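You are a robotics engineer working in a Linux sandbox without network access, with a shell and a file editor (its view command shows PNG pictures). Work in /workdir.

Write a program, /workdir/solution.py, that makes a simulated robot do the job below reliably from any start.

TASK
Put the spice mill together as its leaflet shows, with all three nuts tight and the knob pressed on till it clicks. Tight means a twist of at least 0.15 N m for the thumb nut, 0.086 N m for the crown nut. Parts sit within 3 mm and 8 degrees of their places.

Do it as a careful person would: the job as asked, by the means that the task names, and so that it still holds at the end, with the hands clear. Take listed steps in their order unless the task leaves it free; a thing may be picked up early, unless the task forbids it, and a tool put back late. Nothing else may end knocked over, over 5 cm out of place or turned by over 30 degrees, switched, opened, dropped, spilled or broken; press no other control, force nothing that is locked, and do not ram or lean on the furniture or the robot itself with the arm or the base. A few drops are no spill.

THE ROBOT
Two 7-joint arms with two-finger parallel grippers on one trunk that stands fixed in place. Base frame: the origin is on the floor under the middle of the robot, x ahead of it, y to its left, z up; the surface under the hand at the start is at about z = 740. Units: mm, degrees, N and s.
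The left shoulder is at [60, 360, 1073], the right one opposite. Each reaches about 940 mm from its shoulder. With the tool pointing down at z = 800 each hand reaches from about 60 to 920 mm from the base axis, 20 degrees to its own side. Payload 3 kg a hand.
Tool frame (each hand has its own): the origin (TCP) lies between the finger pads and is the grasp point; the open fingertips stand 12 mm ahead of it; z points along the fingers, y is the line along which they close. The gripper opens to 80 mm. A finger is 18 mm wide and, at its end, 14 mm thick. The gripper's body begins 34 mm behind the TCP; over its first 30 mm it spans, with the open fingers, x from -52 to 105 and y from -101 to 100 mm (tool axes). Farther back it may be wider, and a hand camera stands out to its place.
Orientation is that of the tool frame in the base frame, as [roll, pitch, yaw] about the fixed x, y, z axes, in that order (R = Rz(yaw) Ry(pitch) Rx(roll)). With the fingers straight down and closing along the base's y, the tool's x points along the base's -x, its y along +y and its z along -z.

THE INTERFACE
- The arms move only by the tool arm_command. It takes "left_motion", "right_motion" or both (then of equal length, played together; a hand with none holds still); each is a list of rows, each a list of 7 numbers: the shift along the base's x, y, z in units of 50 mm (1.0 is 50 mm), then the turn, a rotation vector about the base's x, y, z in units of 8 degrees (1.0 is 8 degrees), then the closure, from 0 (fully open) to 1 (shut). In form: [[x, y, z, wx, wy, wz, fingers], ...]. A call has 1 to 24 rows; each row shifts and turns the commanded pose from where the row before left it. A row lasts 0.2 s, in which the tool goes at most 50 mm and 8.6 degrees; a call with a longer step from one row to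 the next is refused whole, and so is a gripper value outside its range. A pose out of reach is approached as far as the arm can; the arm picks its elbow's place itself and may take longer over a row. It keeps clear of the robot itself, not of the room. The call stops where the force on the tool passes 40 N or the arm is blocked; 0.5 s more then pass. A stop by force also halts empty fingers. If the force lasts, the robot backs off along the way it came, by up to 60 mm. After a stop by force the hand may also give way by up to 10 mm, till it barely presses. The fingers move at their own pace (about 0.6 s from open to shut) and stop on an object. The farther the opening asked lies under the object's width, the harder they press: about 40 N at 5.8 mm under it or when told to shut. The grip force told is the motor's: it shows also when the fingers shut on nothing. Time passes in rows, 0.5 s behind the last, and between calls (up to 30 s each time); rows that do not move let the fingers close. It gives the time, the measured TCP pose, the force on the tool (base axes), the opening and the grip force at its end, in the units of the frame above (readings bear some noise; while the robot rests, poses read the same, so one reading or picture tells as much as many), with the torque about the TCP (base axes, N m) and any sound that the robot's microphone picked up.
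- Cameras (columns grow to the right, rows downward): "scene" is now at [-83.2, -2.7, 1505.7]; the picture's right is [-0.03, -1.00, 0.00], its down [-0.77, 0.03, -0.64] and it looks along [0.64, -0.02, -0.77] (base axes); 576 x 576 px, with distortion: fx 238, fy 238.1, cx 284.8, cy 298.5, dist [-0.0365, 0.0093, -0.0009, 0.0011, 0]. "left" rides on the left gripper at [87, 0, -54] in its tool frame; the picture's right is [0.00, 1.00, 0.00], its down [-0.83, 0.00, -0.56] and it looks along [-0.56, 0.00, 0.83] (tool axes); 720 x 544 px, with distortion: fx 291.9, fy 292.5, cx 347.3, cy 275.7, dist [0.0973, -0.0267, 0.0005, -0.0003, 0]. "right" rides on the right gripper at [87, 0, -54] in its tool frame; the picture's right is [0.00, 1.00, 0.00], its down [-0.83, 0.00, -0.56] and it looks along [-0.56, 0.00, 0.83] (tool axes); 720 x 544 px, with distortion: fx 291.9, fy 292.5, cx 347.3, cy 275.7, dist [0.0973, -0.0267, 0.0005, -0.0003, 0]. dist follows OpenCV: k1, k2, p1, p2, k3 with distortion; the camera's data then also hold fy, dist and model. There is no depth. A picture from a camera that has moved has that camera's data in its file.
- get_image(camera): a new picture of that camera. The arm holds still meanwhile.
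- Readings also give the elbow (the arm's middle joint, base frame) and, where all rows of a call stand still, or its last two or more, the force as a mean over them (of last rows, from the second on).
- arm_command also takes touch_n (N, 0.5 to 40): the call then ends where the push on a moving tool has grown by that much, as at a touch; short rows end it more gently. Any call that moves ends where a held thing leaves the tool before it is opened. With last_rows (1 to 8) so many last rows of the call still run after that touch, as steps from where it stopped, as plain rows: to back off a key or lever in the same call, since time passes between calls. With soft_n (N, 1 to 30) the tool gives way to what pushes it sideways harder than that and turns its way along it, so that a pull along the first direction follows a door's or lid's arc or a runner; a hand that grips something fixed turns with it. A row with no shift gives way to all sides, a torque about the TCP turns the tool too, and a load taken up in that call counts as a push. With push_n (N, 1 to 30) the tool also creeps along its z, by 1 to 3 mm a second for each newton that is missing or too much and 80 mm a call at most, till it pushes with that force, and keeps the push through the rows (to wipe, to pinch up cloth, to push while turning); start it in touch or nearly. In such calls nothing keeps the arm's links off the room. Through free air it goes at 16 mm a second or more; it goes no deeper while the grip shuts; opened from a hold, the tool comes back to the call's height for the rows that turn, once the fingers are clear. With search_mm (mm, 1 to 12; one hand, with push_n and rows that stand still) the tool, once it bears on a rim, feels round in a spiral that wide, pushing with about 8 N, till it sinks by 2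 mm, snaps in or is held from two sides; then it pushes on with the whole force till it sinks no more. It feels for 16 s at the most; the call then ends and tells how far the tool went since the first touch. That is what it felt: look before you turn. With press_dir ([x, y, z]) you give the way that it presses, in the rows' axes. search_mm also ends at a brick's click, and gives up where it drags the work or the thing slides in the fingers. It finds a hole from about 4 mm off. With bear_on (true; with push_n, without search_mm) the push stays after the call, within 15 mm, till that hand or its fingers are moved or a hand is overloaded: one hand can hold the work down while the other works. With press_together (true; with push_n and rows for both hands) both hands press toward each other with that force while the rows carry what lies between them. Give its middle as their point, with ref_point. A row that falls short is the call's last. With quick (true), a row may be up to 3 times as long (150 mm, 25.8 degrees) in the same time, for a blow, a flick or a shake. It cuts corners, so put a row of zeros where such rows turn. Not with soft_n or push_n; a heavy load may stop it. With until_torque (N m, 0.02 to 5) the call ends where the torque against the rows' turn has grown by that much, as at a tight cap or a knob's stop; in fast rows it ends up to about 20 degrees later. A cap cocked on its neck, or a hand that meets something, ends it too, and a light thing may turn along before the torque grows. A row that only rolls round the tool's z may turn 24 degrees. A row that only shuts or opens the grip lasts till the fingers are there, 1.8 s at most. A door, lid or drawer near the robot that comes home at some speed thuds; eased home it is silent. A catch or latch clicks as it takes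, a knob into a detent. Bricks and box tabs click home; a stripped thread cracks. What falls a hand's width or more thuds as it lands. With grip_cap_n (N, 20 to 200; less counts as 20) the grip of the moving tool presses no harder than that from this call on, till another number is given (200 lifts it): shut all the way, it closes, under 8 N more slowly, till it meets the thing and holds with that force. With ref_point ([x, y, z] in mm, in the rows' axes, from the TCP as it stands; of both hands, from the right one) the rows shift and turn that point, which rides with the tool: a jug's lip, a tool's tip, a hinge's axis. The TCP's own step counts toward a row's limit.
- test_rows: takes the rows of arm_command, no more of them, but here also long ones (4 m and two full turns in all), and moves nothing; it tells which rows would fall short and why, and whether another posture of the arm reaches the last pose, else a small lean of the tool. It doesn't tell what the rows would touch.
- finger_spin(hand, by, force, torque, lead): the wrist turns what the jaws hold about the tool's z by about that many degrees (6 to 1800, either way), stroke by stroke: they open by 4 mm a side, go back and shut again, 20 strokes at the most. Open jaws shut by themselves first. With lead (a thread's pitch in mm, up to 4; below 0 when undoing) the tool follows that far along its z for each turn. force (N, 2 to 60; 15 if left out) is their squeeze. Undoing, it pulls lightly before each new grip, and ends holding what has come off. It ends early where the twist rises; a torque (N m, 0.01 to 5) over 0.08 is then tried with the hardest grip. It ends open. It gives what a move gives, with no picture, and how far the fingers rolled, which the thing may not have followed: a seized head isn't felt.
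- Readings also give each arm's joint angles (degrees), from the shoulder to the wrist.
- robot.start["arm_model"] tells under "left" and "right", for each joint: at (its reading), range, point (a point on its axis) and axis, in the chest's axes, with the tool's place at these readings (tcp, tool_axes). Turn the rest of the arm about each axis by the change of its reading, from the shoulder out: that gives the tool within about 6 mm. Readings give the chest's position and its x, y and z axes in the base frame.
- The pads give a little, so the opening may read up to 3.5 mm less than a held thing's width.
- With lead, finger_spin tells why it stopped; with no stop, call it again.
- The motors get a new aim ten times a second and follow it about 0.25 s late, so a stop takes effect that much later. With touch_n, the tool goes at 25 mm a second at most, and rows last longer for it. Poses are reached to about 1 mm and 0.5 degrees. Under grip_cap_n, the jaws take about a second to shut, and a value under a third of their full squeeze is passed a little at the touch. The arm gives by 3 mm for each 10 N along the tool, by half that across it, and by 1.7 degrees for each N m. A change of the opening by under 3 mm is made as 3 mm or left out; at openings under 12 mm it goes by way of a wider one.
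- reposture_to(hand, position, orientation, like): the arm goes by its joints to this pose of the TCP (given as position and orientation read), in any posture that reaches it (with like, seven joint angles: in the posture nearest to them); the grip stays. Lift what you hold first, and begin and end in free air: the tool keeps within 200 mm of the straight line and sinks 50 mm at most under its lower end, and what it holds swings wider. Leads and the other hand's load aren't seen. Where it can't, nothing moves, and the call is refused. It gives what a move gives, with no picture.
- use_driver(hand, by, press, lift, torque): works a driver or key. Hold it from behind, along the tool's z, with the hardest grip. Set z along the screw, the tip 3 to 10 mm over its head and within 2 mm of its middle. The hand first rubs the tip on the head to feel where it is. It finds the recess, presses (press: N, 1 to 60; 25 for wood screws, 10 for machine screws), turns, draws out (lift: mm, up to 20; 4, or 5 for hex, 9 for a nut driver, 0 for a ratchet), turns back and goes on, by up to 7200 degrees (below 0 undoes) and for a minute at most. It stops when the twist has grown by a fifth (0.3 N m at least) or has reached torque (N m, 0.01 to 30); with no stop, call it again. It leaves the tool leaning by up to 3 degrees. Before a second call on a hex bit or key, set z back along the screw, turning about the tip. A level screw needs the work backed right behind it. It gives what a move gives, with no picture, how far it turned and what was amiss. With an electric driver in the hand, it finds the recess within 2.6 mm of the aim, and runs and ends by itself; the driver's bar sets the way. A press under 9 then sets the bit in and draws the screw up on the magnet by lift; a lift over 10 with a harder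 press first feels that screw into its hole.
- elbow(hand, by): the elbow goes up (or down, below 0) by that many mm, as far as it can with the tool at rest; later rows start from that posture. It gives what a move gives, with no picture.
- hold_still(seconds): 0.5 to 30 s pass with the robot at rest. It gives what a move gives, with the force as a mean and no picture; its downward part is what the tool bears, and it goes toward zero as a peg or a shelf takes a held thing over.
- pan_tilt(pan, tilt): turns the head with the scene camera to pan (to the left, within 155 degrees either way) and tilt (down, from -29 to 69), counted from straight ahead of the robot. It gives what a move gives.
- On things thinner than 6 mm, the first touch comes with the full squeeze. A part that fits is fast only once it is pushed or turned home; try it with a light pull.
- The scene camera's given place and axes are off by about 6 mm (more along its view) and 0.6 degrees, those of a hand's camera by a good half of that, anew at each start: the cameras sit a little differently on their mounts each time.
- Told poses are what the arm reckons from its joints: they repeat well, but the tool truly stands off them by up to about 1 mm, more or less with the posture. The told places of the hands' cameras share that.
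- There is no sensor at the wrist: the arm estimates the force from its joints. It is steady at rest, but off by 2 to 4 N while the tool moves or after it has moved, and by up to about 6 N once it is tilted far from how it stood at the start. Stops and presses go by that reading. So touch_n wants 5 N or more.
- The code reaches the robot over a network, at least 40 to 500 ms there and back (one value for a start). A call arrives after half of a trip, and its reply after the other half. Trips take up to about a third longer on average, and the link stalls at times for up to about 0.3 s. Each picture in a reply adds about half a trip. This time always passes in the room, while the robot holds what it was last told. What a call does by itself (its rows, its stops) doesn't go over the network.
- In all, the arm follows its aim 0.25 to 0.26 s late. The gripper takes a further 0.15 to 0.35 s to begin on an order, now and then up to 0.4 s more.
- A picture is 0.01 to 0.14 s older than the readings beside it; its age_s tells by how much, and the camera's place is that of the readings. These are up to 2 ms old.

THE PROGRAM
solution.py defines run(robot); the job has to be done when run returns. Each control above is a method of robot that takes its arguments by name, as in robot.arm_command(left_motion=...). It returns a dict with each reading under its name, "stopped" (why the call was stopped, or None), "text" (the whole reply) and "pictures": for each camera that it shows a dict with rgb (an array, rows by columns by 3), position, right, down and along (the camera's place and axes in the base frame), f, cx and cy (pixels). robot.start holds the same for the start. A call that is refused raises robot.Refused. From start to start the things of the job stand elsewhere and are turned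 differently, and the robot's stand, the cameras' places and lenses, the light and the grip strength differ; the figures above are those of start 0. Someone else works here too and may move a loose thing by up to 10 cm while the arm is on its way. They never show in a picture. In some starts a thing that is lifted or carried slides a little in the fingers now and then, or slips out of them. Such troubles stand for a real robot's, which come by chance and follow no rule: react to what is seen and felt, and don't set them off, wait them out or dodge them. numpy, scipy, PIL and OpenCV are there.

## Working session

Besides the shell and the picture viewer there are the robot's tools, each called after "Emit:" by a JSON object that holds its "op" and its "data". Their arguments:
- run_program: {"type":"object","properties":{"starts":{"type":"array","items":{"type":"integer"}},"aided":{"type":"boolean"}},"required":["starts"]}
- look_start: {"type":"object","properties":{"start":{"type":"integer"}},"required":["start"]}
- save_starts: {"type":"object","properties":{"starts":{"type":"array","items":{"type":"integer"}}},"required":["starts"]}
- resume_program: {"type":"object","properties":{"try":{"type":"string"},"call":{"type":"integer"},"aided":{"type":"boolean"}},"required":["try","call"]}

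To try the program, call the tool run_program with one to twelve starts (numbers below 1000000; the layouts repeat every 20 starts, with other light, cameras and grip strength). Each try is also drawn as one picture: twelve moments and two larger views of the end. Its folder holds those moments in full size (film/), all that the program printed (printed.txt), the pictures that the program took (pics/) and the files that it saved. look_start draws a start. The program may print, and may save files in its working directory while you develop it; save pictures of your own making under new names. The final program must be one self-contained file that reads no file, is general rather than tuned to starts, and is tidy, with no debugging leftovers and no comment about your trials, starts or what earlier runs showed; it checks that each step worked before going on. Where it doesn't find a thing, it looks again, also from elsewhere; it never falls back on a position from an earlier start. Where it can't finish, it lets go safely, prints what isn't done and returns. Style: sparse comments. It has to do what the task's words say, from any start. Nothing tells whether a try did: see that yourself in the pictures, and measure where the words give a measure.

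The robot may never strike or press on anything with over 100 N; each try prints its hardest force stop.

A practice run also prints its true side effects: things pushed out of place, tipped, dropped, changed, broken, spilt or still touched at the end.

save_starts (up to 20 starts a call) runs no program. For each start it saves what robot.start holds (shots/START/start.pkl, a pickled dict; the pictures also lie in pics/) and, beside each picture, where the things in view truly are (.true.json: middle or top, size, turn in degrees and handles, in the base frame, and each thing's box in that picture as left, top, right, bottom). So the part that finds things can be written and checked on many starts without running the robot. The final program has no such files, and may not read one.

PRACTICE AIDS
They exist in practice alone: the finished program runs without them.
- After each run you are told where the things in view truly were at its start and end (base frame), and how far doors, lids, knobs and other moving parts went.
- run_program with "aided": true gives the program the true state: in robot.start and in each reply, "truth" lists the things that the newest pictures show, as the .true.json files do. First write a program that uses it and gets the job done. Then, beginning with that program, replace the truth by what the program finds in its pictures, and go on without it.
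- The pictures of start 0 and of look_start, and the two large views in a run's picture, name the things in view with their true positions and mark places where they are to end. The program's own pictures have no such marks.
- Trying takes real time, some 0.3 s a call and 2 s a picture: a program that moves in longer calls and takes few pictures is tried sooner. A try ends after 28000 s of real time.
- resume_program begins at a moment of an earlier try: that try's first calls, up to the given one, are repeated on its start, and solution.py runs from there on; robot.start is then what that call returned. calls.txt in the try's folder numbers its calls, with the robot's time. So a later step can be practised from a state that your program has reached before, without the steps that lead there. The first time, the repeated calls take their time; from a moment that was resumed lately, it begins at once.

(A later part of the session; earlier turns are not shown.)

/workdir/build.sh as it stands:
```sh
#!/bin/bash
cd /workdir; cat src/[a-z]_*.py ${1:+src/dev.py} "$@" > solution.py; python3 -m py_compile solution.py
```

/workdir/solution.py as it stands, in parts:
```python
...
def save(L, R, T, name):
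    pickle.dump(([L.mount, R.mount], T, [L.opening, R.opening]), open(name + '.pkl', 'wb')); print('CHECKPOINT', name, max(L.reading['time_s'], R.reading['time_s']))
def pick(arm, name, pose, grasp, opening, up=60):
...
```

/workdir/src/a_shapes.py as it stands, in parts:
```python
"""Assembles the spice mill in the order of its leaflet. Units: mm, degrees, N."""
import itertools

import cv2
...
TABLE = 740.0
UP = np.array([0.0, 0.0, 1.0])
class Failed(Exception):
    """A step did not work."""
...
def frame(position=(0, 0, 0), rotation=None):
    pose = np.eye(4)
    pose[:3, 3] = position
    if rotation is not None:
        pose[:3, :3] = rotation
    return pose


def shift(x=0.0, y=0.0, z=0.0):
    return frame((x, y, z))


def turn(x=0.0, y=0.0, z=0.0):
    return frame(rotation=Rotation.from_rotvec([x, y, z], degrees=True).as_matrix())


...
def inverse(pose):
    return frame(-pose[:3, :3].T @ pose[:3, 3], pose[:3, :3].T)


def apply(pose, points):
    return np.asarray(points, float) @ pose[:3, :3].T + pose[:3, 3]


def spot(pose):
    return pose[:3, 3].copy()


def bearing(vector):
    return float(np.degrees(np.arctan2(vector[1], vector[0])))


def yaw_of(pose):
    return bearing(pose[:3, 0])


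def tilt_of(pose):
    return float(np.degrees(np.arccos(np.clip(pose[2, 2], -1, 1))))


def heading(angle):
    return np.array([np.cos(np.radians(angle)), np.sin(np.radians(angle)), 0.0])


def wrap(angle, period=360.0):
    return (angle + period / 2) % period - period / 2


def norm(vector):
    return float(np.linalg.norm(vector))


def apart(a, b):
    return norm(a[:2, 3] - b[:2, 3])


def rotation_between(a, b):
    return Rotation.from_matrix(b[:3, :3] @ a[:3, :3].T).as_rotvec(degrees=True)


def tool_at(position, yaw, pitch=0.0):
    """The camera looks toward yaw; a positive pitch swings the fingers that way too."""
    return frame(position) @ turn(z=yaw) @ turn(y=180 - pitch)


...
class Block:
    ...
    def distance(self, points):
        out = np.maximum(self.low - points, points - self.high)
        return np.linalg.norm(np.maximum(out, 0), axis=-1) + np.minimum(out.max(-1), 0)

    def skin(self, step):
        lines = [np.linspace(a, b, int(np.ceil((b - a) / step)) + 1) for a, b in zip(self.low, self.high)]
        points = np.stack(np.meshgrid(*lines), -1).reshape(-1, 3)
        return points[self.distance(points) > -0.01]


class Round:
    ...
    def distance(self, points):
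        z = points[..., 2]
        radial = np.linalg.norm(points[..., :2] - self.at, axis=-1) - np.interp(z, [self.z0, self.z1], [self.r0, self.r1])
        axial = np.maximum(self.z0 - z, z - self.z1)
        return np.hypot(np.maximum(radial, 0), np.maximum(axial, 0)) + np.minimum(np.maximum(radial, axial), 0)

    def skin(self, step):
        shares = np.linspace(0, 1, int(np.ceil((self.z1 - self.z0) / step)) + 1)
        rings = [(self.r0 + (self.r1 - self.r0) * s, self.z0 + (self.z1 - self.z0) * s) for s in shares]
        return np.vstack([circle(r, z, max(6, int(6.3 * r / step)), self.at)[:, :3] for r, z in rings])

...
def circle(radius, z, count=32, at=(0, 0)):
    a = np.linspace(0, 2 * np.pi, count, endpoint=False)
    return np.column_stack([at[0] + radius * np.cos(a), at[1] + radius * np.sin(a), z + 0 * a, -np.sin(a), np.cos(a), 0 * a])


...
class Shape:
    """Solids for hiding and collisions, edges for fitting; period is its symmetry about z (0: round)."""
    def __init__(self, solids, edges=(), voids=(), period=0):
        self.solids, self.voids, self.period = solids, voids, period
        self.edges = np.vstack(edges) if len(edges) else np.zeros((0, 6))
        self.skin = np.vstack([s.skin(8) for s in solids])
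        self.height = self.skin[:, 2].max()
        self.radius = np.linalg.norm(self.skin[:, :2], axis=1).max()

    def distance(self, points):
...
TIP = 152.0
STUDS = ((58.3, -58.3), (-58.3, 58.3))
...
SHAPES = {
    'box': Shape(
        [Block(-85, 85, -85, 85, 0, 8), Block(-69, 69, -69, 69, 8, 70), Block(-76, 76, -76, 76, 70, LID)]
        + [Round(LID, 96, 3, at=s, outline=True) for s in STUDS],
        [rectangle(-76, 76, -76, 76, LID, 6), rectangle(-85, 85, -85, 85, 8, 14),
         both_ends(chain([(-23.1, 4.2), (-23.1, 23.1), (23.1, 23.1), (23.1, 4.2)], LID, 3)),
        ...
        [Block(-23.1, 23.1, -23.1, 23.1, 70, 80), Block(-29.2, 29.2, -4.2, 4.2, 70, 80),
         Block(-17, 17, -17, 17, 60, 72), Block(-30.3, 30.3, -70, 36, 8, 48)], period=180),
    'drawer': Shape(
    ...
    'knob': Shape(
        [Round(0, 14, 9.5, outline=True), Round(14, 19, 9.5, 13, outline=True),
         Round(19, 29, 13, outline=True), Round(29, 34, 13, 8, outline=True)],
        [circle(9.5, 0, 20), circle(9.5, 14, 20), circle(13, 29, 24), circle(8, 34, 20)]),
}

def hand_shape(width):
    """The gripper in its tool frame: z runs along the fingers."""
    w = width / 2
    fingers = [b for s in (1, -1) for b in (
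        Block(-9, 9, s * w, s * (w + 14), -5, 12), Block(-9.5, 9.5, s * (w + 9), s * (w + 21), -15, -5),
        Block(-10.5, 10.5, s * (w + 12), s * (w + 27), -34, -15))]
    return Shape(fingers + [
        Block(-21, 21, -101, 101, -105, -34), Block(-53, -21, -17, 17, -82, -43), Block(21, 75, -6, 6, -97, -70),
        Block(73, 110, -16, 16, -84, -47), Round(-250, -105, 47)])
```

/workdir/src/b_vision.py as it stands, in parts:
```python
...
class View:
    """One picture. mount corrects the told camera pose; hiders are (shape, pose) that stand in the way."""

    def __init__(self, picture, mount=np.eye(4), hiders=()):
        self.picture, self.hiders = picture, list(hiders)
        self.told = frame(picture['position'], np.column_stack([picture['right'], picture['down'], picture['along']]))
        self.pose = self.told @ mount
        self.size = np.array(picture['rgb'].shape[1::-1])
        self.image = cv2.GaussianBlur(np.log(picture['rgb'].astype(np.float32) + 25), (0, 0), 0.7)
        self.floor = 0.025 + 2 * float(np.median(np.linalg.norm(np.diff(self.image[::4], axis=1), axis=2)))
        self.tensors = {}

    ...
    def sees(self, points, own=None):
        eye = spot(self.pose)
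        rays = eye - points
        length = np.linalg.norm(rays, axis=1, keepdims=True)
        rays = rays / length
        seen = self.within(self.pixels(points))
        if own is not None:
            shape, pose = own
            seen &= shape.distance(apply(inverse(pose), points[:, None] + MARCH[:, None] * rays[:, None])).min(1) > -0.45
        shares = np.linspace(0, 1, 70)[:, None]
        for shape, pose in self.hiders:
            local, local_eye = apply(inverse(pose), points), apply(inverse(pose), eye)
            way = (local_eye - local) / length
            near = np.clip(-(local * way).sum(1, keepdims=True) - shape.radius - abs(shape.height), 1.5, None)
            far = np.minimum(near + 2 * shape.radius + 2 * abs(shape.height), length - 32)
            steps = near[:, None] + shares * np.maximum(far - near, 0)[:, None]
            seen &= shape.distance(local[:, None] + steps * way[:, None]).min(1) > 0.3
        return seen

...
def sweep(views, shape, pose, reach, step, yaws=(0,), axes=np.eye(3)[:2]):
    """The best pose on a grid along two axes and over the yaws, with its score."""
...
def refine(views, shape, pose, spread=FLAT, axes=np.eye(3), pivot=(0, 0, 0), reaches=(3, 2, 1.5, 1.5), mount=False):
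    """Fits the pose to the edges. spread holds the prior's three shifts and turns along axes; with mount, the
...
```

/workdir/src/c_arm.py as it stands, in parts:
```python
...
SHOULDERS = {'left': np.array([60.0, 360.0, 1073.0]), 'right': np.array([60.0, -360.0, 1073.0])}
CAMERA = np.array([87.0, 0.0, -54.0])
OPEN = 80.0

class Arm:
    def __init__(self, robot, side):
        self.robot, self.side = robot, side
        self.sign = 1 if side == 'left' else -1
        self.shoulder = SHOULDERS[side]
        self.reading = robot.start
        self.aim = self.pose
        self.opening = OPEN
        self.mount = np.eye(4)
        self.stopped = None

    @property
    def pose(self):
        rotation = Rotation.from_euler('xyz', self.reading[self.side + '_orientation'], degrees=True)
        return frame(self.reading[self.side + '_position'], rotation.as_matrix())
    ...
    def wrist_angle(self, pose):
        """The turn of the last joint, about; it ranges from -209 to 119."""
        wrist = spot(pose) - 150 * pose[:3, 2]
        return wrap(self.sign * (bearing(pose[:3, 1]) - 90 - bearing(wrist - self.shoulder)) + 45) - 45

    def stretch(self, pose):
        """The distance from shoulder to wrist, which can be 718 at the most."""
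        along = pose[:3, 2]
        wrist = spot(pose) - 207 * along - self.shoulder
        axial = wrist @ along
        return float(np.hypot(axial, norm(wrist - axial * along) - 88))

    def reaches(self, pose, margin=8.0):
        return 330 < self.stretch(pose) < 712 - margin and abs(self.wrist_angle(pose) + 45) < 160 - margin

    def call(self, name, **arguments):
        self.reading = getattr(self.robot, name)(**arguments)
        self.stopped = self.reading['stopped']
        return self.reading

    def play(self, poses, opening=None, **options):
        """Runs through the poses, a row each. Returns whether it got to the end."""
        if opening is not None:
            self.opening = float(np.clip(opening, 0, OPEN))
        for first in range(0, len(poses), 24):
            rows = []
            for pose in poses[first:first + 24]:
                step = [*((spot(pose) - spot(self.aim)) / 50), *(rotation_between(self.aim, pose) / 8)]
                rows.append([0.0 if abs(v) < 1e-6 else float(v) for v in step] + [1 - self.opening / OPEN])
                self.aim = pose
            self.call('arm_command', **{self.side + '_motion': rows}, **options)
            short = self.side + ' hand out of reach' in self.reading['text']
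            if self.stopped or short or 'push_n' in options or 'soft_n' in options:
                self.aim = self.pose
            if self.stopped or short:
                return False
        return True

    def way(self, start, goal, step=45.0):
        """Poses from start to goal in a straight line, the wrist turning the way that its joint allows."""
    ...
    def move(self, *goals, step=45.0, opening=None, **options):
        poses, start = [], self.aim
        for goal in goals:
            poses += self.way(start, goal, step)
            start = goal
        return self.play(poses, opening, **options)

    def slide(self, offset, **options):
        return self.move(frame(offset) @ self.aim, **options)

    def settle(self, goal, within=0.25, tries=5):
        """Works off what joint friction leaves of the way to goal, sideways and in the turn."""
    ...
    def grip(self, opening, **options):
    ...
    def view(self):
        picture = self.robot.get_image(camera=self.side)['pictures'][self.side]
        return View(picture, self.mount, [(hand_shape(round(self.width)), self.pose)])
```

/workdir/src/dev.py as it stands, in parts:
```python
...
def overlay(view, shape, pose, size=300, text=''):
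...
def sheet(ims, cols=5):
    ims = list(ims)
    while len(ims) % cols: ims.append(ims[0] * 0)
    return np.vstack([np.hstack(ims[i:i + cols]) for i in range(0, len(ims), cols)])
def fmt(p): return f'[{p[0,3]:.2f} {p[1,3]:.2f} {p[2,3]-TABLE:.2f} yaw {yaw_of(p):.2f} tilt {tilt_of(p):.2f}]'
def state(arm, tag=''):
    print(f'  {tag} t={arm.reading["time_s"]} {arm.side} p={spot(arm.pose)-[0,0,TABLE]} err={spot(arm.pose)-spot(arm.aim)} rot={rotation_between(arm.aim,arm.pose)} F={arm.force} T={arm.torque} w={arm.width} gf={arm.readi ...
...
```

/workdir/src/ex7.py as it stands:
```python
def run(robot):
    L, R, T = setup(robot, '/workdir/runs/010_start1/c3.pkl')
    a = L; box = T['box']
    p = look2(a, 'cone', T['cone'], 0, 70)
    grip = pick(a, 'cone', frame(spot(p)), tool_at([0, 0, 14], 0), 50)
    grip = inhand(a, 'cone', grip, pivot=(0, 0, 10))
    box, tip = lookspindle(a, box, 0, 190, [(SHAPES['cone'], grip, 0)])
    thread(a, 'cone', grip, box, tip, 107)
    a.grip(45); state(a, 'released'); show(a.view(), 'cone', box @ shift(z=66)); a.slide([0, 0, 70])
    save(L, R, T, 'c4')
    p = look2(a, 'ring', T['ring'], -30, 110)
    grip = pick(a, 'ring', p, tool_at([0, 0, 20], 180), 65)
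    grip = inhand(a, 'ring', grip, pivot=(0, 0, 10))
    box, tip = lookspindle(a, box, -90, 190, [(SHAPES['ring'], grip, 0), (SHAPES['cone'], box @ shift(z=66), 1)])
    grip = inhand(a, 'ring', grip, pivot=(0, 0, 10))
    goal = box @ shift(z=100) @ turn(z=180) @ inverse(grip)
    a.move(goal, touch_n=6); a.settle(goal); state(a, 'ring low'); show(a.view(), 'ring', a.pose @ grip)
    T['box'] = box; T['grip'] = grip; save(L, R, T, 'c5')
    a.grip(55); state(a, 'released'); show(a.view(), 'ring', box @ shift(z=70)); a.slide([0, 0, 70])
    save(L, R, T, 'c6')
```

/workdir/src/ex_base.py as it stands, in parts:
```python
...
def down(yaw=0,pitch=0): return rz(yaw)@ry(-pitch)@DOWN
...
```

View /workdir/pics/a.png

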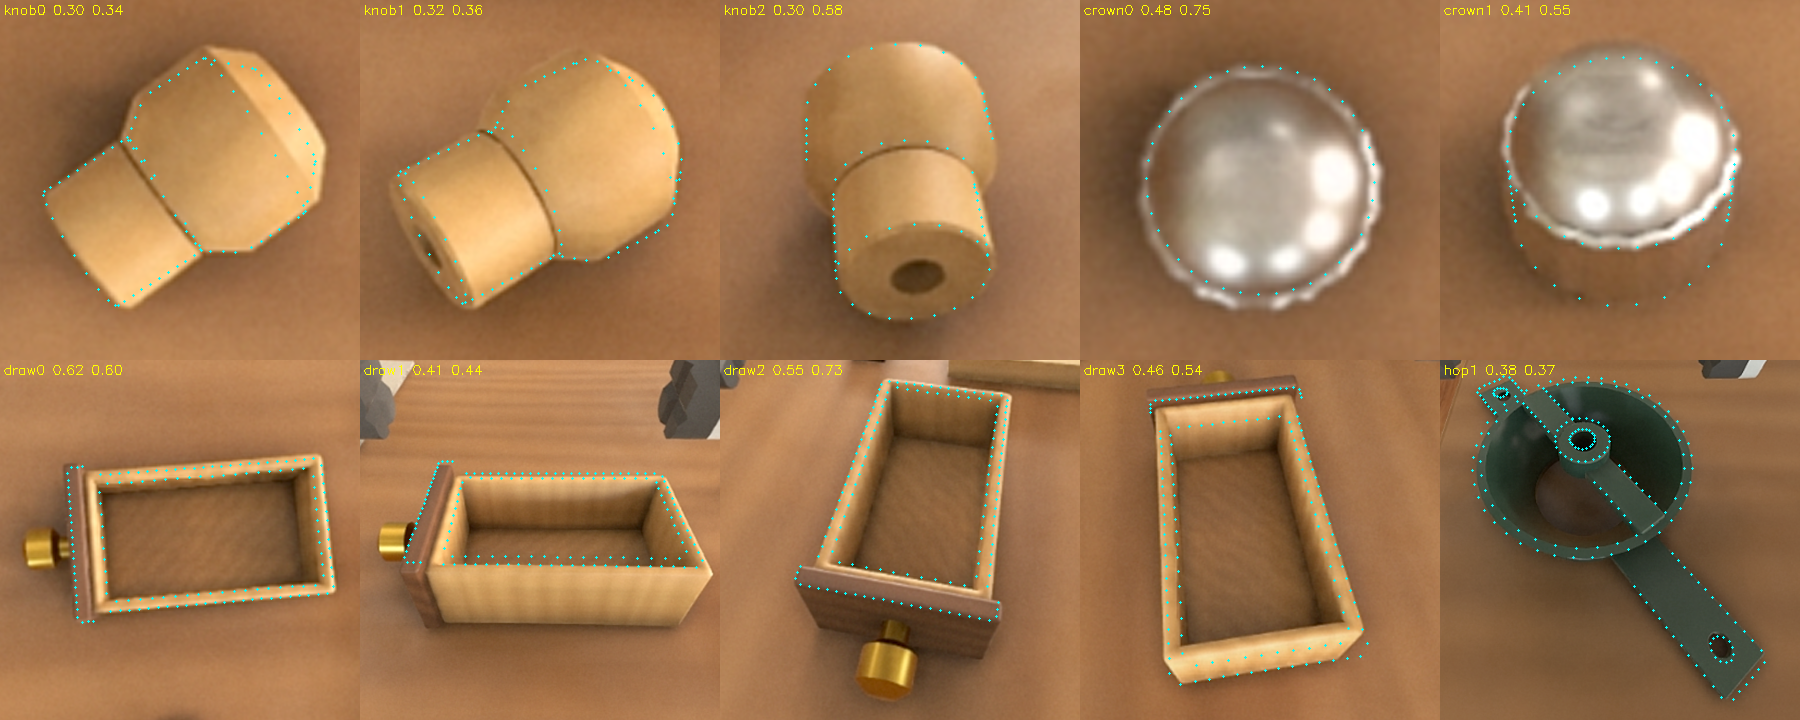

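View /workdir/pics/b.png

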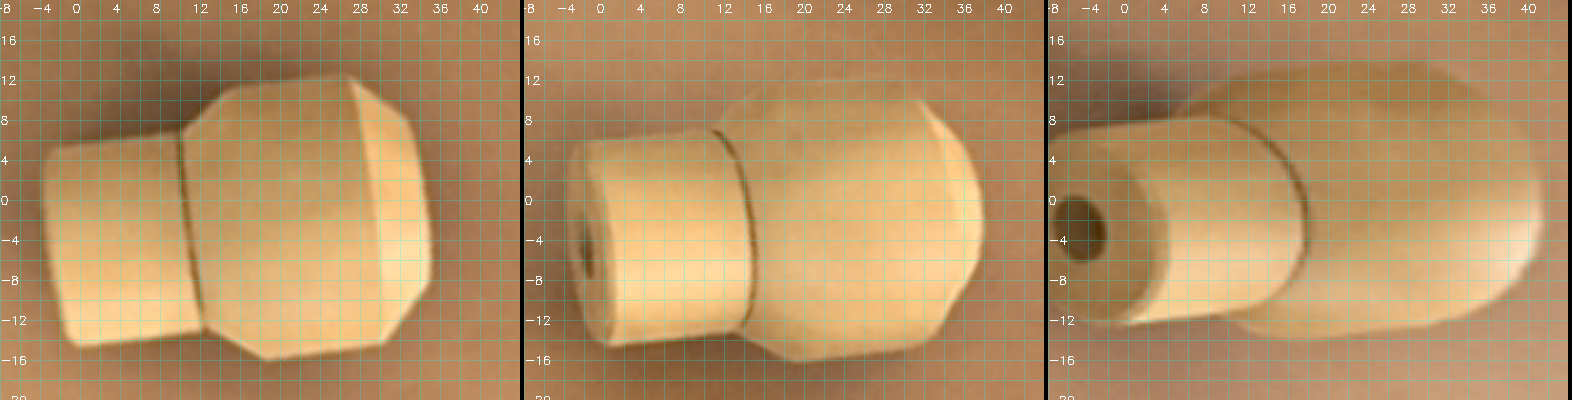

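```bash
cd /workdir && python3 - <<'E'
import re
p='src/a_shapes.py'; s=open(p).read()
s=s.replace("import itertools\n","import functools\nimport itertools\n")
s=s.replace("""        self.height = self.skin[:, 2].max()
        self.radius = np.linalg.norm(self.skin[:, :2], axis=1).max()
""","""        self.low, self.high = self.skin.min(0), self.skin.max(0)
        self.height = self.high[2]
        self.radius = np.linalg.norm(self.skin[:, :2], axis=1).max()
""")
s=s.replace("""        [Round(0, 14, 9.5, outline=True), Round(14, 19, 9.5, 13, outline=True),
         Round(19, 29, 13, outline=True), Round(29, 34, 13, 8, outline=True)],
        [circle(9.5, 0, 20), circle(9.5, 14, 20), circle(13, 29, 24), circle(8, 34, 20)]),""",
"""        [Round(0, 13, 9.3, outline=True), Round(13, 18, 9.3, 13, outline=True),
         Round(18, 29, 13, outline=True), Round(29, 34, 13, 7.6, outline=True)],
        [circle(9.2, 0, 20), circle(3, 0, 10), circle(9.3, 13, 16), circle(13, 29, 20), circle(7.6, 34, 16)]),""")
s=s.replace("""def hand_shape(width):
    \"\"\"The gripper in its tool frame: z runs along the fingers.\"\"\"
    w = width / 2""","""WRIST = Shape([Round(-70, -35, 45, 75), Round(-35, 70, 75)])
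FAR = 30.0


def gap(a, pose_a, b, pose_b):
    \"\"\"The distance between two shapes, counted up to FAR.\"\"\"
    least = FAR
    for one, other, relative in ((a, b, inverse(pose_b) @ pose_a), (b, a, inverse(pose_a) @ pose_b)):
        points = apply(relative, one.skin)
        points = points[((points > other.low - FAR) & (points < other.high + FAR)).all(1)]
        if len(points):
            least = min(least, float(other.distance(points).min()))
    return least


@functools.lru_cache(None)
def hand_shape(width):
    \"\"\"The gripper in its tool frame: z runs along the fingers.\"\"\"
    w = width / 2""")
s=s.replace("Block(-30.3, 30.3, -70, 36, 8, 48)]","Block(-30.3, 30.3, -70, 36, 9, 48)]")
open(p,'w').write(s)

p='src/b_vision.py'; s=open(p).read()
s=s.replace("""            near = np.clip(-(local * way).sum(1, keepdims=True) - shape.radius - abs(shape.height), 1.5, None)
            far = np.minimum(near + 2 * shape.radius + 2 * abs(shape.height), length - 32)
            steps = near[:, None] + shares * np.maximum(far - near, 0)[:, None]
            seen &= shape.distance(local[:, None] + steps * way[:, None]).min(1) > 0.3
""","""            ends = (np.stack([shape.low - 1, shape.high + 1])[:, None] - local) / np.where(way == 0, 1e-9, way)
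            near = np.maximum(ends.min(0).max(1), 1.5)
            far = np.minimum(ends.max(0).min(1), length[:, 0] - 32)
            hit = seen & (far > near)
            if hit.any():
                steps = near[hit, None, None] + shares * (far - near)[hit, None, None]
                seen[hit] = shape.distance(local[hit, None] + steps * way[hit, None]).min(1) > 0.3
""").replace("np.linspace(0, 1, 70)","np.linspace(0, 1, 40)")
open(p,'w').write(s)

p='src/c_arm.py'; s=open(p).read()
s=s.replace("CAMERA = np.array([87.0, 0.0, -54.0])\n","")
s=s.replace("""        self.stopped = None

    @property""","""        self.stopped = None
        self.load = self.hold = self.sight = None
        self.parked = False

    @property""",1)
s=s.replace("""    def stretch(self, pose):
        \"\"\"The distance from shoulder to wrist, which can be 718 at the most.\"\"\"
        along = pose[:3, 2]
        wrist = spot(pose) - 207 * along - self.shoulder
        axial = wrist @ along
        return float(np.hypot(axial, norm(wrist - axial * along) - 88))

    def reaches(self, pose, margin=8.0):
        return 330 < self.stretch(pose) < 712 - margin and abs(self.wrist_angle(pose) + 45) < 160 - margin
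""","""    def wrist(self, pose):
        along = pose[:3, 2]
        flange = spot(pose) - 207 * along
        inward = self.shoulder - flange
        inward -= (inward @ along) * along
        return flange + 88 * inward / norm(inward)

    def reaches(self, pose, margin=8.0):
        stretch = norm(self.wrist(pose) - self.shoulder)
        return 260 < stretch < 712 - margin and abs(self.wrist_angle(pose) + 45) < 160 - margin

    def rows(self, start, poses):
        steps = [[*((spot(b) - spot(a)) / 50), *(rotation_between(a, b) / 8)] for a, b in zip([start] + poses, poses)]
        return [[0.0 if abs(v) < 1e-6 else float(v) for v in step] + [1 - self.opening / OPEN] for step in steps]
""")
s=s.replace("""            rows = []
            for pose in poses[first:first + 24]:
                step = [*((spot(pose) - spot(self.aim)) / 50), *(rotation_between(self.aim, pose) / 8)]
                rows.append([0.0 if abs(v) < 1e-6 else float(v) for v in step] + [1 - self.opening / OPEN])
                self.aim = pose
            self.call('arm_command', **{self.side + '_motion': rows}, **options)
""","""            batch = poses[first:first + 24]
            self.call('arm_command', **{self.side + '_motion': self.rows(self.aim, batch)}, **options)
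            self.aim, self.parked = batch[-1], False
""")
s=s.replace("""        picture = self.robot.get_image(camera=self.side)['pictures'][self.side]
        return View(picture, self.mount, [(hand_shape(round(self.width)), self.pose)])""",
"""        picture = self.robot.get_image(camera=self.side)['pictures'][self.side]
        return View(picture, self.mount, self.pose, round(self.width))""")
open(p,'w').write(s)

p='src/b_vision.py'; s=open(p).read()
s=s.replace("""    def __init__(self, picture, mount=np.eye(4), hiders=()):
        self.picture, self.hiders = picture, list(hiders)
""","""    def __init__(self, picture, mount=np.eye(4), tool=None, width=80):
        self.picture, self.tool = picture, tool
        self.hand = [] if tool is None else [(hand_shape(width), tool)]
        self.hiders = []
""").replace("for shape, pose in self.hiders:","for shape, pose in self.hand + self.hiders:")
open(p,'w').write(s)
E
cat > src/d_bench.py <<'E'


# ---------------------------------------------------------------- the table and what stands on it

class Thing:
    def __init__(self, name, pose, shape=None):
        self.name, self.pose, self.shape = name, pose, shape or SHAPES[name]
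        self.seat = None


def raised(pose, by):
    return shift(z=by) @ pose


def rolled(pose, by):
    return frame(spot(pose)) @ turn(z=by) @ frame(rotation=pose[:3, :3])


def lean_of(tool):
    return 180 - tilt_of(tool)


class Bench:
    """Knows where things are and moves the arms among them."""

    CRUISE = TIP + 16

    def __init__(self, robot):
        self.robot = robot
        self.arms = [Arm(robot, 'left'), Arm(robot, 'right')]
        self.things, self.fixtures = [], []

    def named(self, name):
        return [t for t in self.things if t.name == name]

    @property
    def box(self):
        return self.named('box')[0]

    @property
    def mill(self):
        return [self.box] + [t for t in self.things if t.seat is not None]

    def set_box(self, pose):
        self.box.pose = pose
        for thing in self.mill[1:]:
            thing.pose = pose @ thing.seat

    def obstacles(self, skip=()):
        held = [arm.load for arm in self.arms]
        return [t for t in self.things + self.fixtures if t not in skip and t not in held]

    def room(self, shape, pose, skip=()):
        return min([FAR] + [gap(shape, pose, t.shape, t.pose) for t in self.obstacles(skip)
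                            if apart(pose, t.pose) < norm(shape.high - shape.low) + t.shape.radius + 2 * FAR])

    def clearance(self, arm, tool, opening, skip=()):
        """The distance of hand and wrist from everything else; only the fingers may come near the table."""
        hand, wrist = hand_shape(round(opening)), arm.wrist(tool)
        bulk = apply(tool, hand.skin[hand.skin[:, 2] < -30])
        return min(bulk[:, 2].min() - TABLE + 2, wrist[2] - 65 - TABLE,
                   self.room(hand, tool, skip), self.room(WRIST, frame(wrist), skip))

    def lowest(self, arm, tool):
        points = [apply(tool, hand_shape(round(arm.opening)).skin)]
        if arm.load:
            points.append(apply(tool @ arm.hold, arm.load.shape.skin))
        return np.vstack(points)[:, 2].min() - TABLE

    def passable(self, arm, poses, margin):
        return all(arm.reaches(p, -4) and self.clearance(arm, p, arm.opening) > margin
                   and (not arm.load or self.room(arm.load.shape, p @ arm.hold) > margin) for p in poses)

    def route(self, arm, goal):
        """Corner poses of a free way to goal: up, across and down."""
        start = arm.aim
        floor = max(start[2, 3], goal[2, 3])
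        if apart(start, goal) > 70:
            floor = max([floor] + [p[2, 3] + self.CRUISE - self.lowest(arm, p) for p in (start, goal)])
        for margin, back, lift in itertools.product((15, 6), (0, 60, 140), (0, 30, 70, 120)):
            ends = [raised(p, floor + lift - p[2, 3]) for p in (start, goal)]
            inner = [frame(back * heading(bearing(arm.shoulder - spot(p)))) @ p for p in ends] if back else []
            corners = [ends[0], *inner, ends[1]]
            if self.passable(arm, [p for a, b in zip(corners, corners[1:]) for p in arm.way(a, b, 30)][:-1], margin):
                return corners + [goal]
        raise Failed('there is no free way for the %s hand' % arm.side)

    def travel(self, arm, goal, opening=None, alone=True):
        for other in self.arms:
            if alone and other is not arm:
                self.park(other)
        if opening is not None:
            arm.opening = opening
        if not arm.move(*self.route(arm, goal)):
            raise Failed('the %s hand was stopped on its way: %s' % (arm.side, arm.stopped or 'out of reach'))

    def park(self, arm):
        if not arm.parked:
            self.travel(arm, tool_at([430, 440 * arm.sign, TABLE + 280], 0), alone=False)
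            arm.parked = True

    def hide(self, views, target, skip=()):
        """Tells the views what may stand between them and the target."""
        for view in views:
            view.hiders = [(t.shape, t.pose) for t in self.things + self.fixtures
                           if t is not target and t not in skip and t not in [a.load for a in self.arms]]
            view.hiders += [(a.load.shape, view.tool @ a.hold) for a in self.arms
                            if a.load and a.load is not target and view.tool is not None]
        return views
E
cat > src/f_hands.py <<'E'


# ---------------------------------------------------------------- picking and putting down

# where a standing part is gripped: x, y and the fingertips' height in its frame, its width there, the hand's yaws
ALL_ROUND = tuple(range(0, 360, 15))
GRIPS = {
    'drawer': ((0, 15, 15), 58, (90, 270)),
    'spindle': ((0, 0, 63), 9, (0, 90, 180, 270)),
    'cone': ((0, 0, 2), 29.5, ALL_ROUND),
    'ring': ((0, 0, 8.5), 44.6, ALL_ROUND),
    'spacer': ((0, 0, 8), 16, ALL_ROUND),
    'hopper': ((0, 0, 32.5), 21, (0, 180)),
    'thumb nut': ((0, 0, 5), 24.8, ALL_ROUND),
    'washer': ((0, 0, 1.2), 22, ALL_ROUND),
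    'collar': ((0, 0, 1.5), 37.6, ALL_ROUND),
    'crank': ((18, 0, 1.5), 18, (0, 180)),
    'crown nut': ((0, 0, 2.5), 22.8, ALL_ROUND),
    'knob': ((0, 0, 17), 26, ALL_ROUND),
}


def grasp_at(anchor, yaw, pitch):
    """The tool pose whose pads are centred over the anchor and reach down to it."""
    sine, cosine = np.sin(np.radians(pitch)), np.cos(np.radians(pitch))
    return anchor @ tool_at(-3.5 * sine * heading(yaw) + (12 * cosine + 8.5 * abs(sine)) * UP, yaw, pitch)


class Grasp:
    def __init__(self, arm, hold, span, opening, merit):
        self.arm, self.hold, self.span, self.opening, self.merit = arm, hold, span, opening, merit


class Handling(Bench):
    def grasps(self, thing, pose, pitches=(0,)):
        """The free grasps of the thing at this pose, best first."""
        point, span, yaws = GRIPS[thing.name]
        anchor = pose @ shift(*point)
        found = []
        for arm, yaw, pitch in itertools.product(self.arms, yaws, pitches):
            tool = grasp_at(anchor, yaw, pitch)
            if not arm.reaches(tool):
                continue
            for opening in (min(span + 20, OPEN), span + 9):
                room = min(self.clearance(arm, raised(tool, z), opening, [thing]) for z in (0, 25))
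                if room > 6:
                    break
            if room > 2.5:
                merit = min(room, 14) - abs(arm.wrist_angle(tool) + 30) / 40 - abs(pitch) / 8 - norm(spot(tool) - arm.shoulder) / 150
                found.append(Grasp(arm, inverse(tool) @ pose, span, opening, merit))
        return sorted(found, key=lambda grasp: -grasp.merit)

    def vantage(self, arm, tool, heights, rolls=(0,)):
        """The first free pose above the tool pose from which its place can be seen."""
        for back, height, roll in itertools.product((0, 35, 70), heights, rolls):
            pose = frame(back * heading(bearing(arm.shoulder - spot(tool)))) @ rolled(raised(tool, height), roll)
            if arm.reaches(pose, 4) and self.passable(arm, [pose], 10):
                return pose
        raise Failed('there is no place to look from')

    def two_looks(self, arm, tool, far, near):
        """Two pictures of the tool pose's place from different sides, the second from straight above it."""
        side = 1 if wrap(yaw_of(arm.aim) - yaw_of(tool)) > 0 else -1
        for heights, rolls in ((far, (70 * side, -70 * side, 45 * side, -45 * side, 0)), (near, (0,))):
            self.travel(arm, self.vantage(arm, tool, heights, rolls))
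            yield arm.view()

    def measure(self, views, thing, reach=6.0):
        """Fits the thing near its known pose. Returns the pose and its support."""
        self.hide(views, thing)
        yaws = (0, -3, 3) if thing.shape.period else (0,)
        pose, _ = sweep(views, thing.shape, thing.pose, reach, 1.0, yaws)
        return refine(views, thing.shape, pose, (20, 20, 0.7, 0.01, 0.01, 20 if thing.shape.period else 0.01))

    def see_load(self, arm, views):
        """Fits the held thing; returns its pose in the tool frame and the support."""
        view = views[-1]
        view.hiders = []
        pivot = spot(inverse(arm.hold) @ shift(z=3.5))
        pose, support = refine([view], arm.load.shape, view.tool @ arm.hold, (3, 0.3, 3, 0.3, 4, 0.3), view.tool[:3, :3],
                               pivot, (6, 4, 3, 2, 1.5, 1.5))
        return inverse(view.tool) @ pose, support

    def pick(self, thing, grasp):
        arm = grasp.arm
        arm.opening = grasp.opening
        tool = thing.pose @ inverse(grasp.hold)
        top = self.CRUISE - self.lowest(arm, tool)
        views = list(self.two_looks(arm, tool, (top, top + 30), (45, 70, 100, top)))
        pose, support = self.measure(views, thing)
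        self.note('found', thing, views, pose, support)
        if support < 0.4:
            raise Failed('the %s is not where it was' % thing.name)
        thing.pose = pose
        tool = pose @ inverse(grasp.hold)
        over = raised(tool, min(thing.shape.height + 4 - self.lowest(arm, tool), arm.aim[2, 3] - tool[2, 3]))
        arm.move(raised(tool, arm.aim[2, 3] - tool[2, 3]), over, step=20)
        if not arm.move(tool, touch_n=10):
            raise Failed('the hand met something at the %s' % thing.name)
        arm.settle(tool)
        if abs(arm.grip(0) - grasp.span + 1) > 3:
            raise Failed('the %s is not in the fingers' % thing.name)
        arm.load, arm.hold = thing, inverse(arm.pose) @ pose
        arm.hold[1, 3] = grasp.hold[1, 3]
        views = [arm.view()]
        seen, support = self.see_load(arm, views)
        self.note('held', thing, views, arm.pose @ seen, support, arm.pose @ arm.hold)
        arm.sight = inverse(arm.hold) @ seen
        if not arm.slide([0, 0, 30], step=10):
            raise Failed('the %s could not be lifted' % thing.name)
        return arm

    def check_load(self, arm, views):
        """Follows a slide of the held thing in the fingers."""
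        seen, support = self.see_load(arm, views)
        hold = seen @ inverse(arm.sight)
        self.note('carried', arm.load, views[-1:], arm.pose @ hold, support, arm.pose @ arm.hold)
        if norm(spot(hold) - spot(arm.hold)) > 1.0 or norm(rotation_between(hold, arm.hold)) > 2.5:
            arm.hold = hold

    def let_go(self, arm, extra=12.0):
        thing = arm.load
        thing.pose = arm.pose @ arm.hold
        arm.grip(arm.width + extra)
        arm.load = None
        arm.slide([0, 0, max(thing.pose[2, 3] - TABLE + thing.shape.height + 12 - self.lowest(arm, arm.aim), 20)], step=15)
E
cat > src/g_steps.py <<'E'


# ---------------------------------------------------------------- the leaflet's steps

class Assembly(Handling):
    def seatings(self, arm, hold, thing, seat, opening):
        """The free tool poses that hold the thing at this seat in the box, best first."""
        found = []
        for yaw in np.arange(0, 360, thing.shape.period or 15):
            turned = seat @ turn(z=yaw)
            tool = self.box.pose @ turned @ inverse(hold)
            if arm.reaches(tool) and self.clearance(arm, tool, opening, self.mill + [thing]) > 8:
                room = self.clearance(arm, tool, opening, [thing])
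                if room > 0.2:
                    found.append((min(room, 10) - abs(arm.wrist_angle(tool)) / 30, turned))
        return [turned for _, turned in sorted(found, key=lambda pair: -pair[0])]

    def fetch(self, thing, usable):
        for grasp in self.grasps(thing, thing.pose):
            if usable(grasp):
                return self.pick(thing, grasp)
        raise Failed('no grasp for the %s' % thing.name)

    def find_box(self, views):
        self.hide(views, self.box)
        pose, support = refine(views, self.box.shape, self.box.pose, (20, 20, 0.7, 0.01, 0.01, 20), reaches=(6, 4, 3, 2, 1.5, 1.5))
        self.note('box', self.box, views, pose, support)
        if support < 0.45:
            raise Failed('the box is not where it was')
        self.set_box(pose)

    def present(self, thing, seat, entry):
        """Fetches the thing and holds it just over its way in, entry mm above the seat. Returns the arm and the seat."""
        arm = self.fetch(thing, lambda g: self.seatings(g.arm, g.hold, thing, seat, g.span + 10))
        seat = self.seatings(arm, arm.hold, thing, seat, arm.width + 10)[0]
        tool = self.box.pose @ seat @ inverse(arm.hold)
        top = self.CRUISE - self.lowest(arm, tool)
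        views = list(self.two_looks(arm, tool, (top + 15, top + 40), (top + 15, top + 40)))
        self.find_box(views)
        self.check_load(arm, views)
        start = self.box.pose @ raised(seat, entry + 3) @ inverse(arm.hold)
        arm.move(raised(start, arm.aim[2, 3] - start[2, 3]), start, step=15)
        arm.settle(start)
        return arm, seat

    def left_to_go(self, arm, seat):
        return float((arm.pose @ arm.hold)[2, 3] - (self.box.pose @ seat)[2, 3])

    def sink(self, arm, seat, beyond=0.0, slack=1.5):
        """Lowers the held thing to the seat, feeling for the hole where it is caught."""
        for _ in range(4):
            arm.slide([0, 0, -self.left_to_go(arm, seat) - beyond], touch_n=6)
            self.trace(arm, 'sink %.1f' % self.left_to_go(arm, seat))
            if self.left_to_go(arm, seat) < slack:
                return
            arm.play([arm.aim] * 3, push_n=6, search_mm=2.5)
            self.trace(arm, 'search %.1f' % self.left_to_go(arm, seat))
        raise Failed('the %s does not go down' % arm.load.name)

    def confirm(self, arm, thing, seat):
        """Looks whether the thing sits at its seat."""
        thing.pose = self.box.pose @ seat
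        views = self.hide([arm.view()], thing)
        pose, support = refine(views, thing.shape, thing.pose, (0.3, 0.3, 5, 0.01, 0.01, 3), reaches=(5, 3, 2, 1.5))
        self.note('seated', thing, views, pose, support)
        thing.seat = seat

    def stack(self, name, height, drop=0.0, yaw=0.0, entry=None):
        thing = self.named(name)[0]
        release = shift(z=height + drop) @ turn(z=yaw)
        arm, release = self.present(thing, release, TIP - height - drop if entry is None else entry)
        self.sink(arm, release, 0.0 if drop else 1.0)
        self.let_go(arm)
        arm.slide([0, 0, max(self.CRUISE - self.lowest(arm, arm.aim), 0)])
        self.confirm(arm, thing, raised(release, -drop))
E
cat > src/exlib.py <<'E'
IMS = []
def show(view, shape, pose, text=''):
    IMS.append(overlay(view, shape, pose, size=250, text=f'{len(IMS)} {text}')); n = (len(IMS) - 1) // 35
    cv2.imwrite(f'sheet{n or ""}.png', sheet(IMS[35 * n:], 7))
def note(self, tag, thing, views, pose, support, was=None):
    was = thing.pose if was is None else was
    print(f'{len(IMS)} {tag} {thing.name} {fmt(pose)} d={spot(pose) - spot(was)} r={rotation_between(was, pose)} s={support:.2f}')
    show(views[-1], thing.shape, pose, f'{tag} {thing.name} {support:.2f}')
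Bench.note = note
Bench.trace = lambda self, arm, tag: state(arm, tag)
class Counter:
    def __init__(self, robot, n=0): self.robot, self.n, self.start, self.Refused = robot, n, robot.start, robot.Refused
    def __getattr__(self, k):
        f = getattr(self.robot, k)
        def g(**a):
            self.n += 1; return f(**a)
        return g
def dump(t): return (t.name, t.pose, t.seat)
def save(b, name):
    d = dict(n=b.robot.n, things=[dump(t) for t in b.things], arms=[(a.mount, a.opening, a.aim, a.parked, b.things.index(a.load) if a.load else None, a.hold, a.sight) for a in b.arms])
    pickle.dump(d, open(name + '.pkl', 'wb')); print('CHECKPOINT', name, 'call', b.robot.n, 't', max(a.reading['time_s'] for a in b.arms))
def load(robot, path):
    d = pickle.load(open('/workdir/runs/' + path + '.pkl', 'rb')); b = Assembly(Counter(robot, d['n']))
    for n, p, s in d['things']: t = Thing(n, p); t.seat = s; b.things.append(t)
    for a, (m, o, aim, parked, l, h, s) in zip(b.arms, d['arms']):
        a.mount, a.opening, a.parked, a.hold, a.sight = m, o, parked, h, s; a.load = None if l is None else b.things[l]
        if aim is not None: a.aim = aim
    return b
E
python3 - <<'E'
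from lib import *
ms,T,ops=pickle.load(open('runs/011_start1/c4.pkl','rb'))
seats={'drawer':shift(0,-69,10),'spindle':shift(z=48),'cone':shift(z=66.5)}
things=[(k.rstrip('2'),T['box']@seats[k] if k in seats else p,seats.get(k)) for k,p in T.items() if k!='grip']
pickle.dump(dict(n=136,things=things,arms=[(m,o,None,i==1,None,None,None) for i,(m,o) in enumerate(zip(ms,ops))]),open('runs/011_start1/k4.pkl','wb'))
E
cat > src/ex8.py <<'E'
def run(robot):
    b = load(robot, '011_start1/k4')
    b.stack('ring', 70, 29); save(b, 'ring')
    b.stack('spacer', 86.5, 13); save(b, 'spacer')
    b.stack('hopper', 78, yaw=-45, entry=TIP - 78 - 30); save(b, 'hopper')
E
./build.sh src/exlib.py src/ex8.py; cat lib.py
```

```text
import glob
for _f in sorted(glob.glob('/workdir/src/[a-z]_*.py'))+['/workdir/src/dev.py']:
    exec(compile(open(_f).read(),_f,'exec'))
```

Emit:
{"op": "resume_program", "data": {"try": "011_start1", "call": 136}}

```text
start 1: the program ran to its end; ended at 301 s after 90 calls; force stops 0; side effects: none; picture: runs/012_start1/film.png
truly, at the start (base frame, mm): spice mill box middle [659.0, 31.0, 788.0], turned -90.0 degrees; mill drawer middle [722.0, -292.0, 760.0], turned 179.0 degrees; mill spindle middle [516.0, 177.0, 798.0], turned -80.0 degrees; cone burr middle [418.0, 260.0, 750.0], turned -86.0 degrees; ring burr middle [688.0, 185.0, 748.0], turned -155.0 degrees; brass spacer middle [472.0, -27.0, 750.0], turned -97.0 degrees; mill hopper middle [698.0, 337.0, 761.0], turned -98.0 degrees; nylon washer middle [744.0, -98.0, 742.0], turned 147.0 degrees; copper collar middle [427.0, -102.0, 744.0], turned -162.0 degrees; mill crank middle [559.0, -123.0, 750.0], turned -176.0 degrees; thumb nut middle [538.0, -68.0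, 747.0], turned 145.0 degrees; thumb nut middle [686.0, -113.0, 747.0], turned 161.0 degrees; crown nut middle [643.0, -163.0, 749.0], turned 8.0 degrees; crank knob middle [623.0, -283.0, 753.0], turned 119.0 degrees; spindle block middle [516.0, 177.0, 751.0], turned -80.0 degrees; spice mill leaflet middle [909.0, 40.0, 873.0], turned -90.0 degrees
truly, at the end (base frame, mm): spice mill box middle [659.0, 31.0, 788.0], turned -90.0 degrees; mill drawer middle [624.0, 32.0, 770.0], turned -90.0 degrees; mill spindle middle [658.0, 32.0, 840.0], turned -81.0 degrees; cone burr middle [658.0, 31.0, 817.0], turned -83.0 degrees; ring burr middle [658.0, 31.0, 818.0], turned -90.0 degrees; brass spacer middle [659.0, 32.0, 837.0], turned -128.0 degrees; mill hopper middle [658.0, 32.0, 839.0], turned -90.0 degrees; nylon washer middle [744.0, -98.0, 742.0], turned 147.0 degrees; copper collar middle [427.0, -102.0, 744.0], turned -162.0 degrees; mill crank middle [559.0, -123.0, 750.0], turned -176.0 degrees; thumb nut middle [538.0, -68.0, 747.0], turned 145.0 degrees; thumb nut middle [686.0, -113.0, 747.0], turned 161.0 degrees; crown nut middle [643.0, -163.0, 749.0], turned 8.0 degrees; crank knob middle [623.0, -283.0, 753.0], turned 119.0 degrees; spice mill leaflet middle [909.0, 40.0, 873.0], turned -90.0 degrees; spindle block middle [516.0, 177.0, 751.0], turned -80.0 degrees
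0 found ring [687.12 185.12 0.17 yaw -154.82 tilt 0.00] d=[-0.88  0.12  0.17] r=[-0.   -0.    0.18] s=0.83
1 held ring [687.75 185.31 0.73 yaw -154.82 tilt 0.79] d=[ 0.1  -0.06  0.56] r=[-0.71 -0.34  0.  ] s=0.78
2 box box [657.85 31.65 -0.26 yaw -89.88 tilt 0.00] d=[ 0.06 -0.1  -0.03] r=[ 0.   -0.   -0.08] s=0.88
3 carried ring [658.14 31.82 182.52 yaw -89.82 tilt 0.23] d=[ 0.45  0.43 -0.25] r=[ 0.06 -0.42  0.  ] s=0.78
  sink 0.4 t=212.0 left p=[658.1  32.1 120.4] err=[-0.35 -0.29  0.05] rot=[-0.1   0.2  -0.04] F=[-0.7 -1.4 -2. ] T=[ 0.14 -0.02  0.04] w=44.4 gf=29.9 stop=None []
4 seated ring [657.76 30.76 69.64 yaw -90.22 tilt 0.00] d=[-0.09 -0.89 -0.1 ] r=[ 0.   -0.   -0.34] s=0.85
CHECKPOINT ring call 164 t 215.7
5 found spacer [471.24 -27.03 -0.56 yaw -97.00 tilt 0.00] d=[-0.76 -0.03 -0.56] r=[ 0.  0. -0.] s=0.74
6 held spacer [470.85 -26.70 -0.06 yaw -96.97 tilt 2.78] d=[-0.32  0.28  0.51] r=[-2.23  1.66 -0.  ] s=0.90
7 box box [657.58 31.82 -0.58 yaw -89.83 tilt 0.00] d=[-0.27  0.17 -0.31] r=[-0.    0.    0.05] s=0.87
8 carried spacer [658.53 31.93 182.48 yaw -120.00 tilt 0.33] d=[ 0.59  0.22 -1.05] r=[ 0.12 -0.2  -0.  ] s=0.71
  sink -0.0 t=253.4 right p=[657.2  31.6 120.2] err=[-0.11  0.13  0.07] rot=[ 0.22 -0.36 -0.28] F=[-1.5 -1.7 -1.9] T=[ 0.25 -0.2   0.14] w=13.9 gf=30.5 stop=None []
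9 seated spacer [657.68 31.81 86.64 yaw -119.83 tilt 0.00] d=[ 0.09 -0.    0.71] r=[0. 0. 0.] s=0.81
CHECKPOINT spacer call 194 t 257.1
10 found hopper [697.31 336.84 -0.05 yaw -142.85 tilt 0.00] d=[-0.69 -0.16 -0.05] r=[-0.    0.    0.15] s=0.94
11 held hopper [697.06 337.62 0.47 yaw -142.92 tilt 0.15] d=[-0.1   0.58  0.52] r=[-0.13  0.08 -0.07] s=0.73
12 box box [657.78 32.06 -0.51 yaw -89.84 tilt 0.00] d=[0.2  0.24 0.07] r=[ 0.   -0.   -0.01] s=0.83
13 carried hopper [658.04 31.84 182.62 yaw -134.86 tilt 0.26] d=[ 0.45  0.07 -0.14] r=[ 0.1  -0.13 -0.  ] s=0.71
  sink 0.4 t=296.6 left p=[658.1  32.9 121.5] err=[0.51 1.17 1.62] rot=[-0.31  0.04  0.24] F=[0.8 0.4 2.9] T=[0.16 0.09 0.12] w=20.7 gf=30.2 stop=None []
14 seated hopper [657.12 31.93 78.77 yaw -134.80 tilt 0.00] d=[-0.66 -0.13  1.28] r=[-0.   -0.    0.04] s=0.86
CHECKPOINT hopper call 226 t 301.0
```

View /workdir/runs/012_start1/sheet.png

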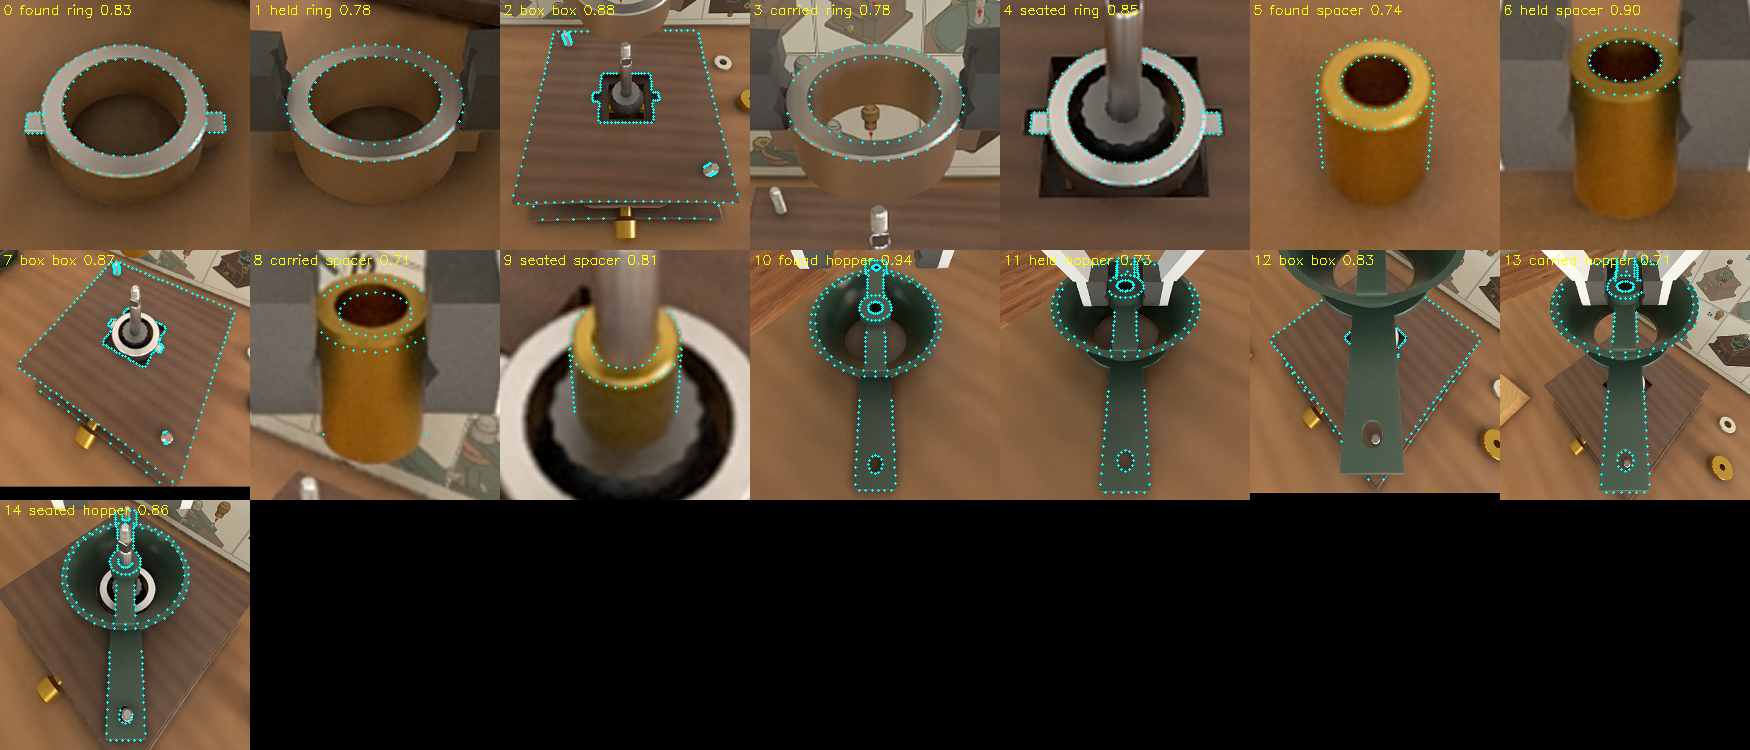

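```bash
cd /workdir && tail -2 runs/012_start1/calls.txt && cat > src/ex8.py <<'E'
def run(robot):
    b = load(robot, '012_start1/hopper')
    nut = b.named('thumb nut')[0]
    seat = shift(*STUDS[0], 96)
    arm, seat = b.present(nut, seat, 0)
    print('tool yaw in box', bearing((inverse(b.box.pose) @ arm.pose)[:3, 1]) - 90, 'wrist', arm.wrist_angle(arm.pose), arm.reading['right_joint angles'])
    arm.slide([0, 0, -10], touch_n=6); state(arm, 'touch %.1f' % b.left_to_go(arm, seat))
    show(arm.view(), nut.shape, arm.pose @ arm.hold)
    save(b, 'nut')
    for by in (60, 200):
        r = arm.call('finger_spin', hand=arm.side, by=by, lead=1.0, torque=0.25); state(arm, 'spin %.1f' % b.left_to_go(arm, seat)); print(arm.reading['right_joint angles'])
        show(arm.view(), nut.shape, arm.pose @ arm.hold)
E
./build.sh src/exlib.py src/ex8.py
```

```text
225 301.0 s arm_command
226 301.1 s get_image
```

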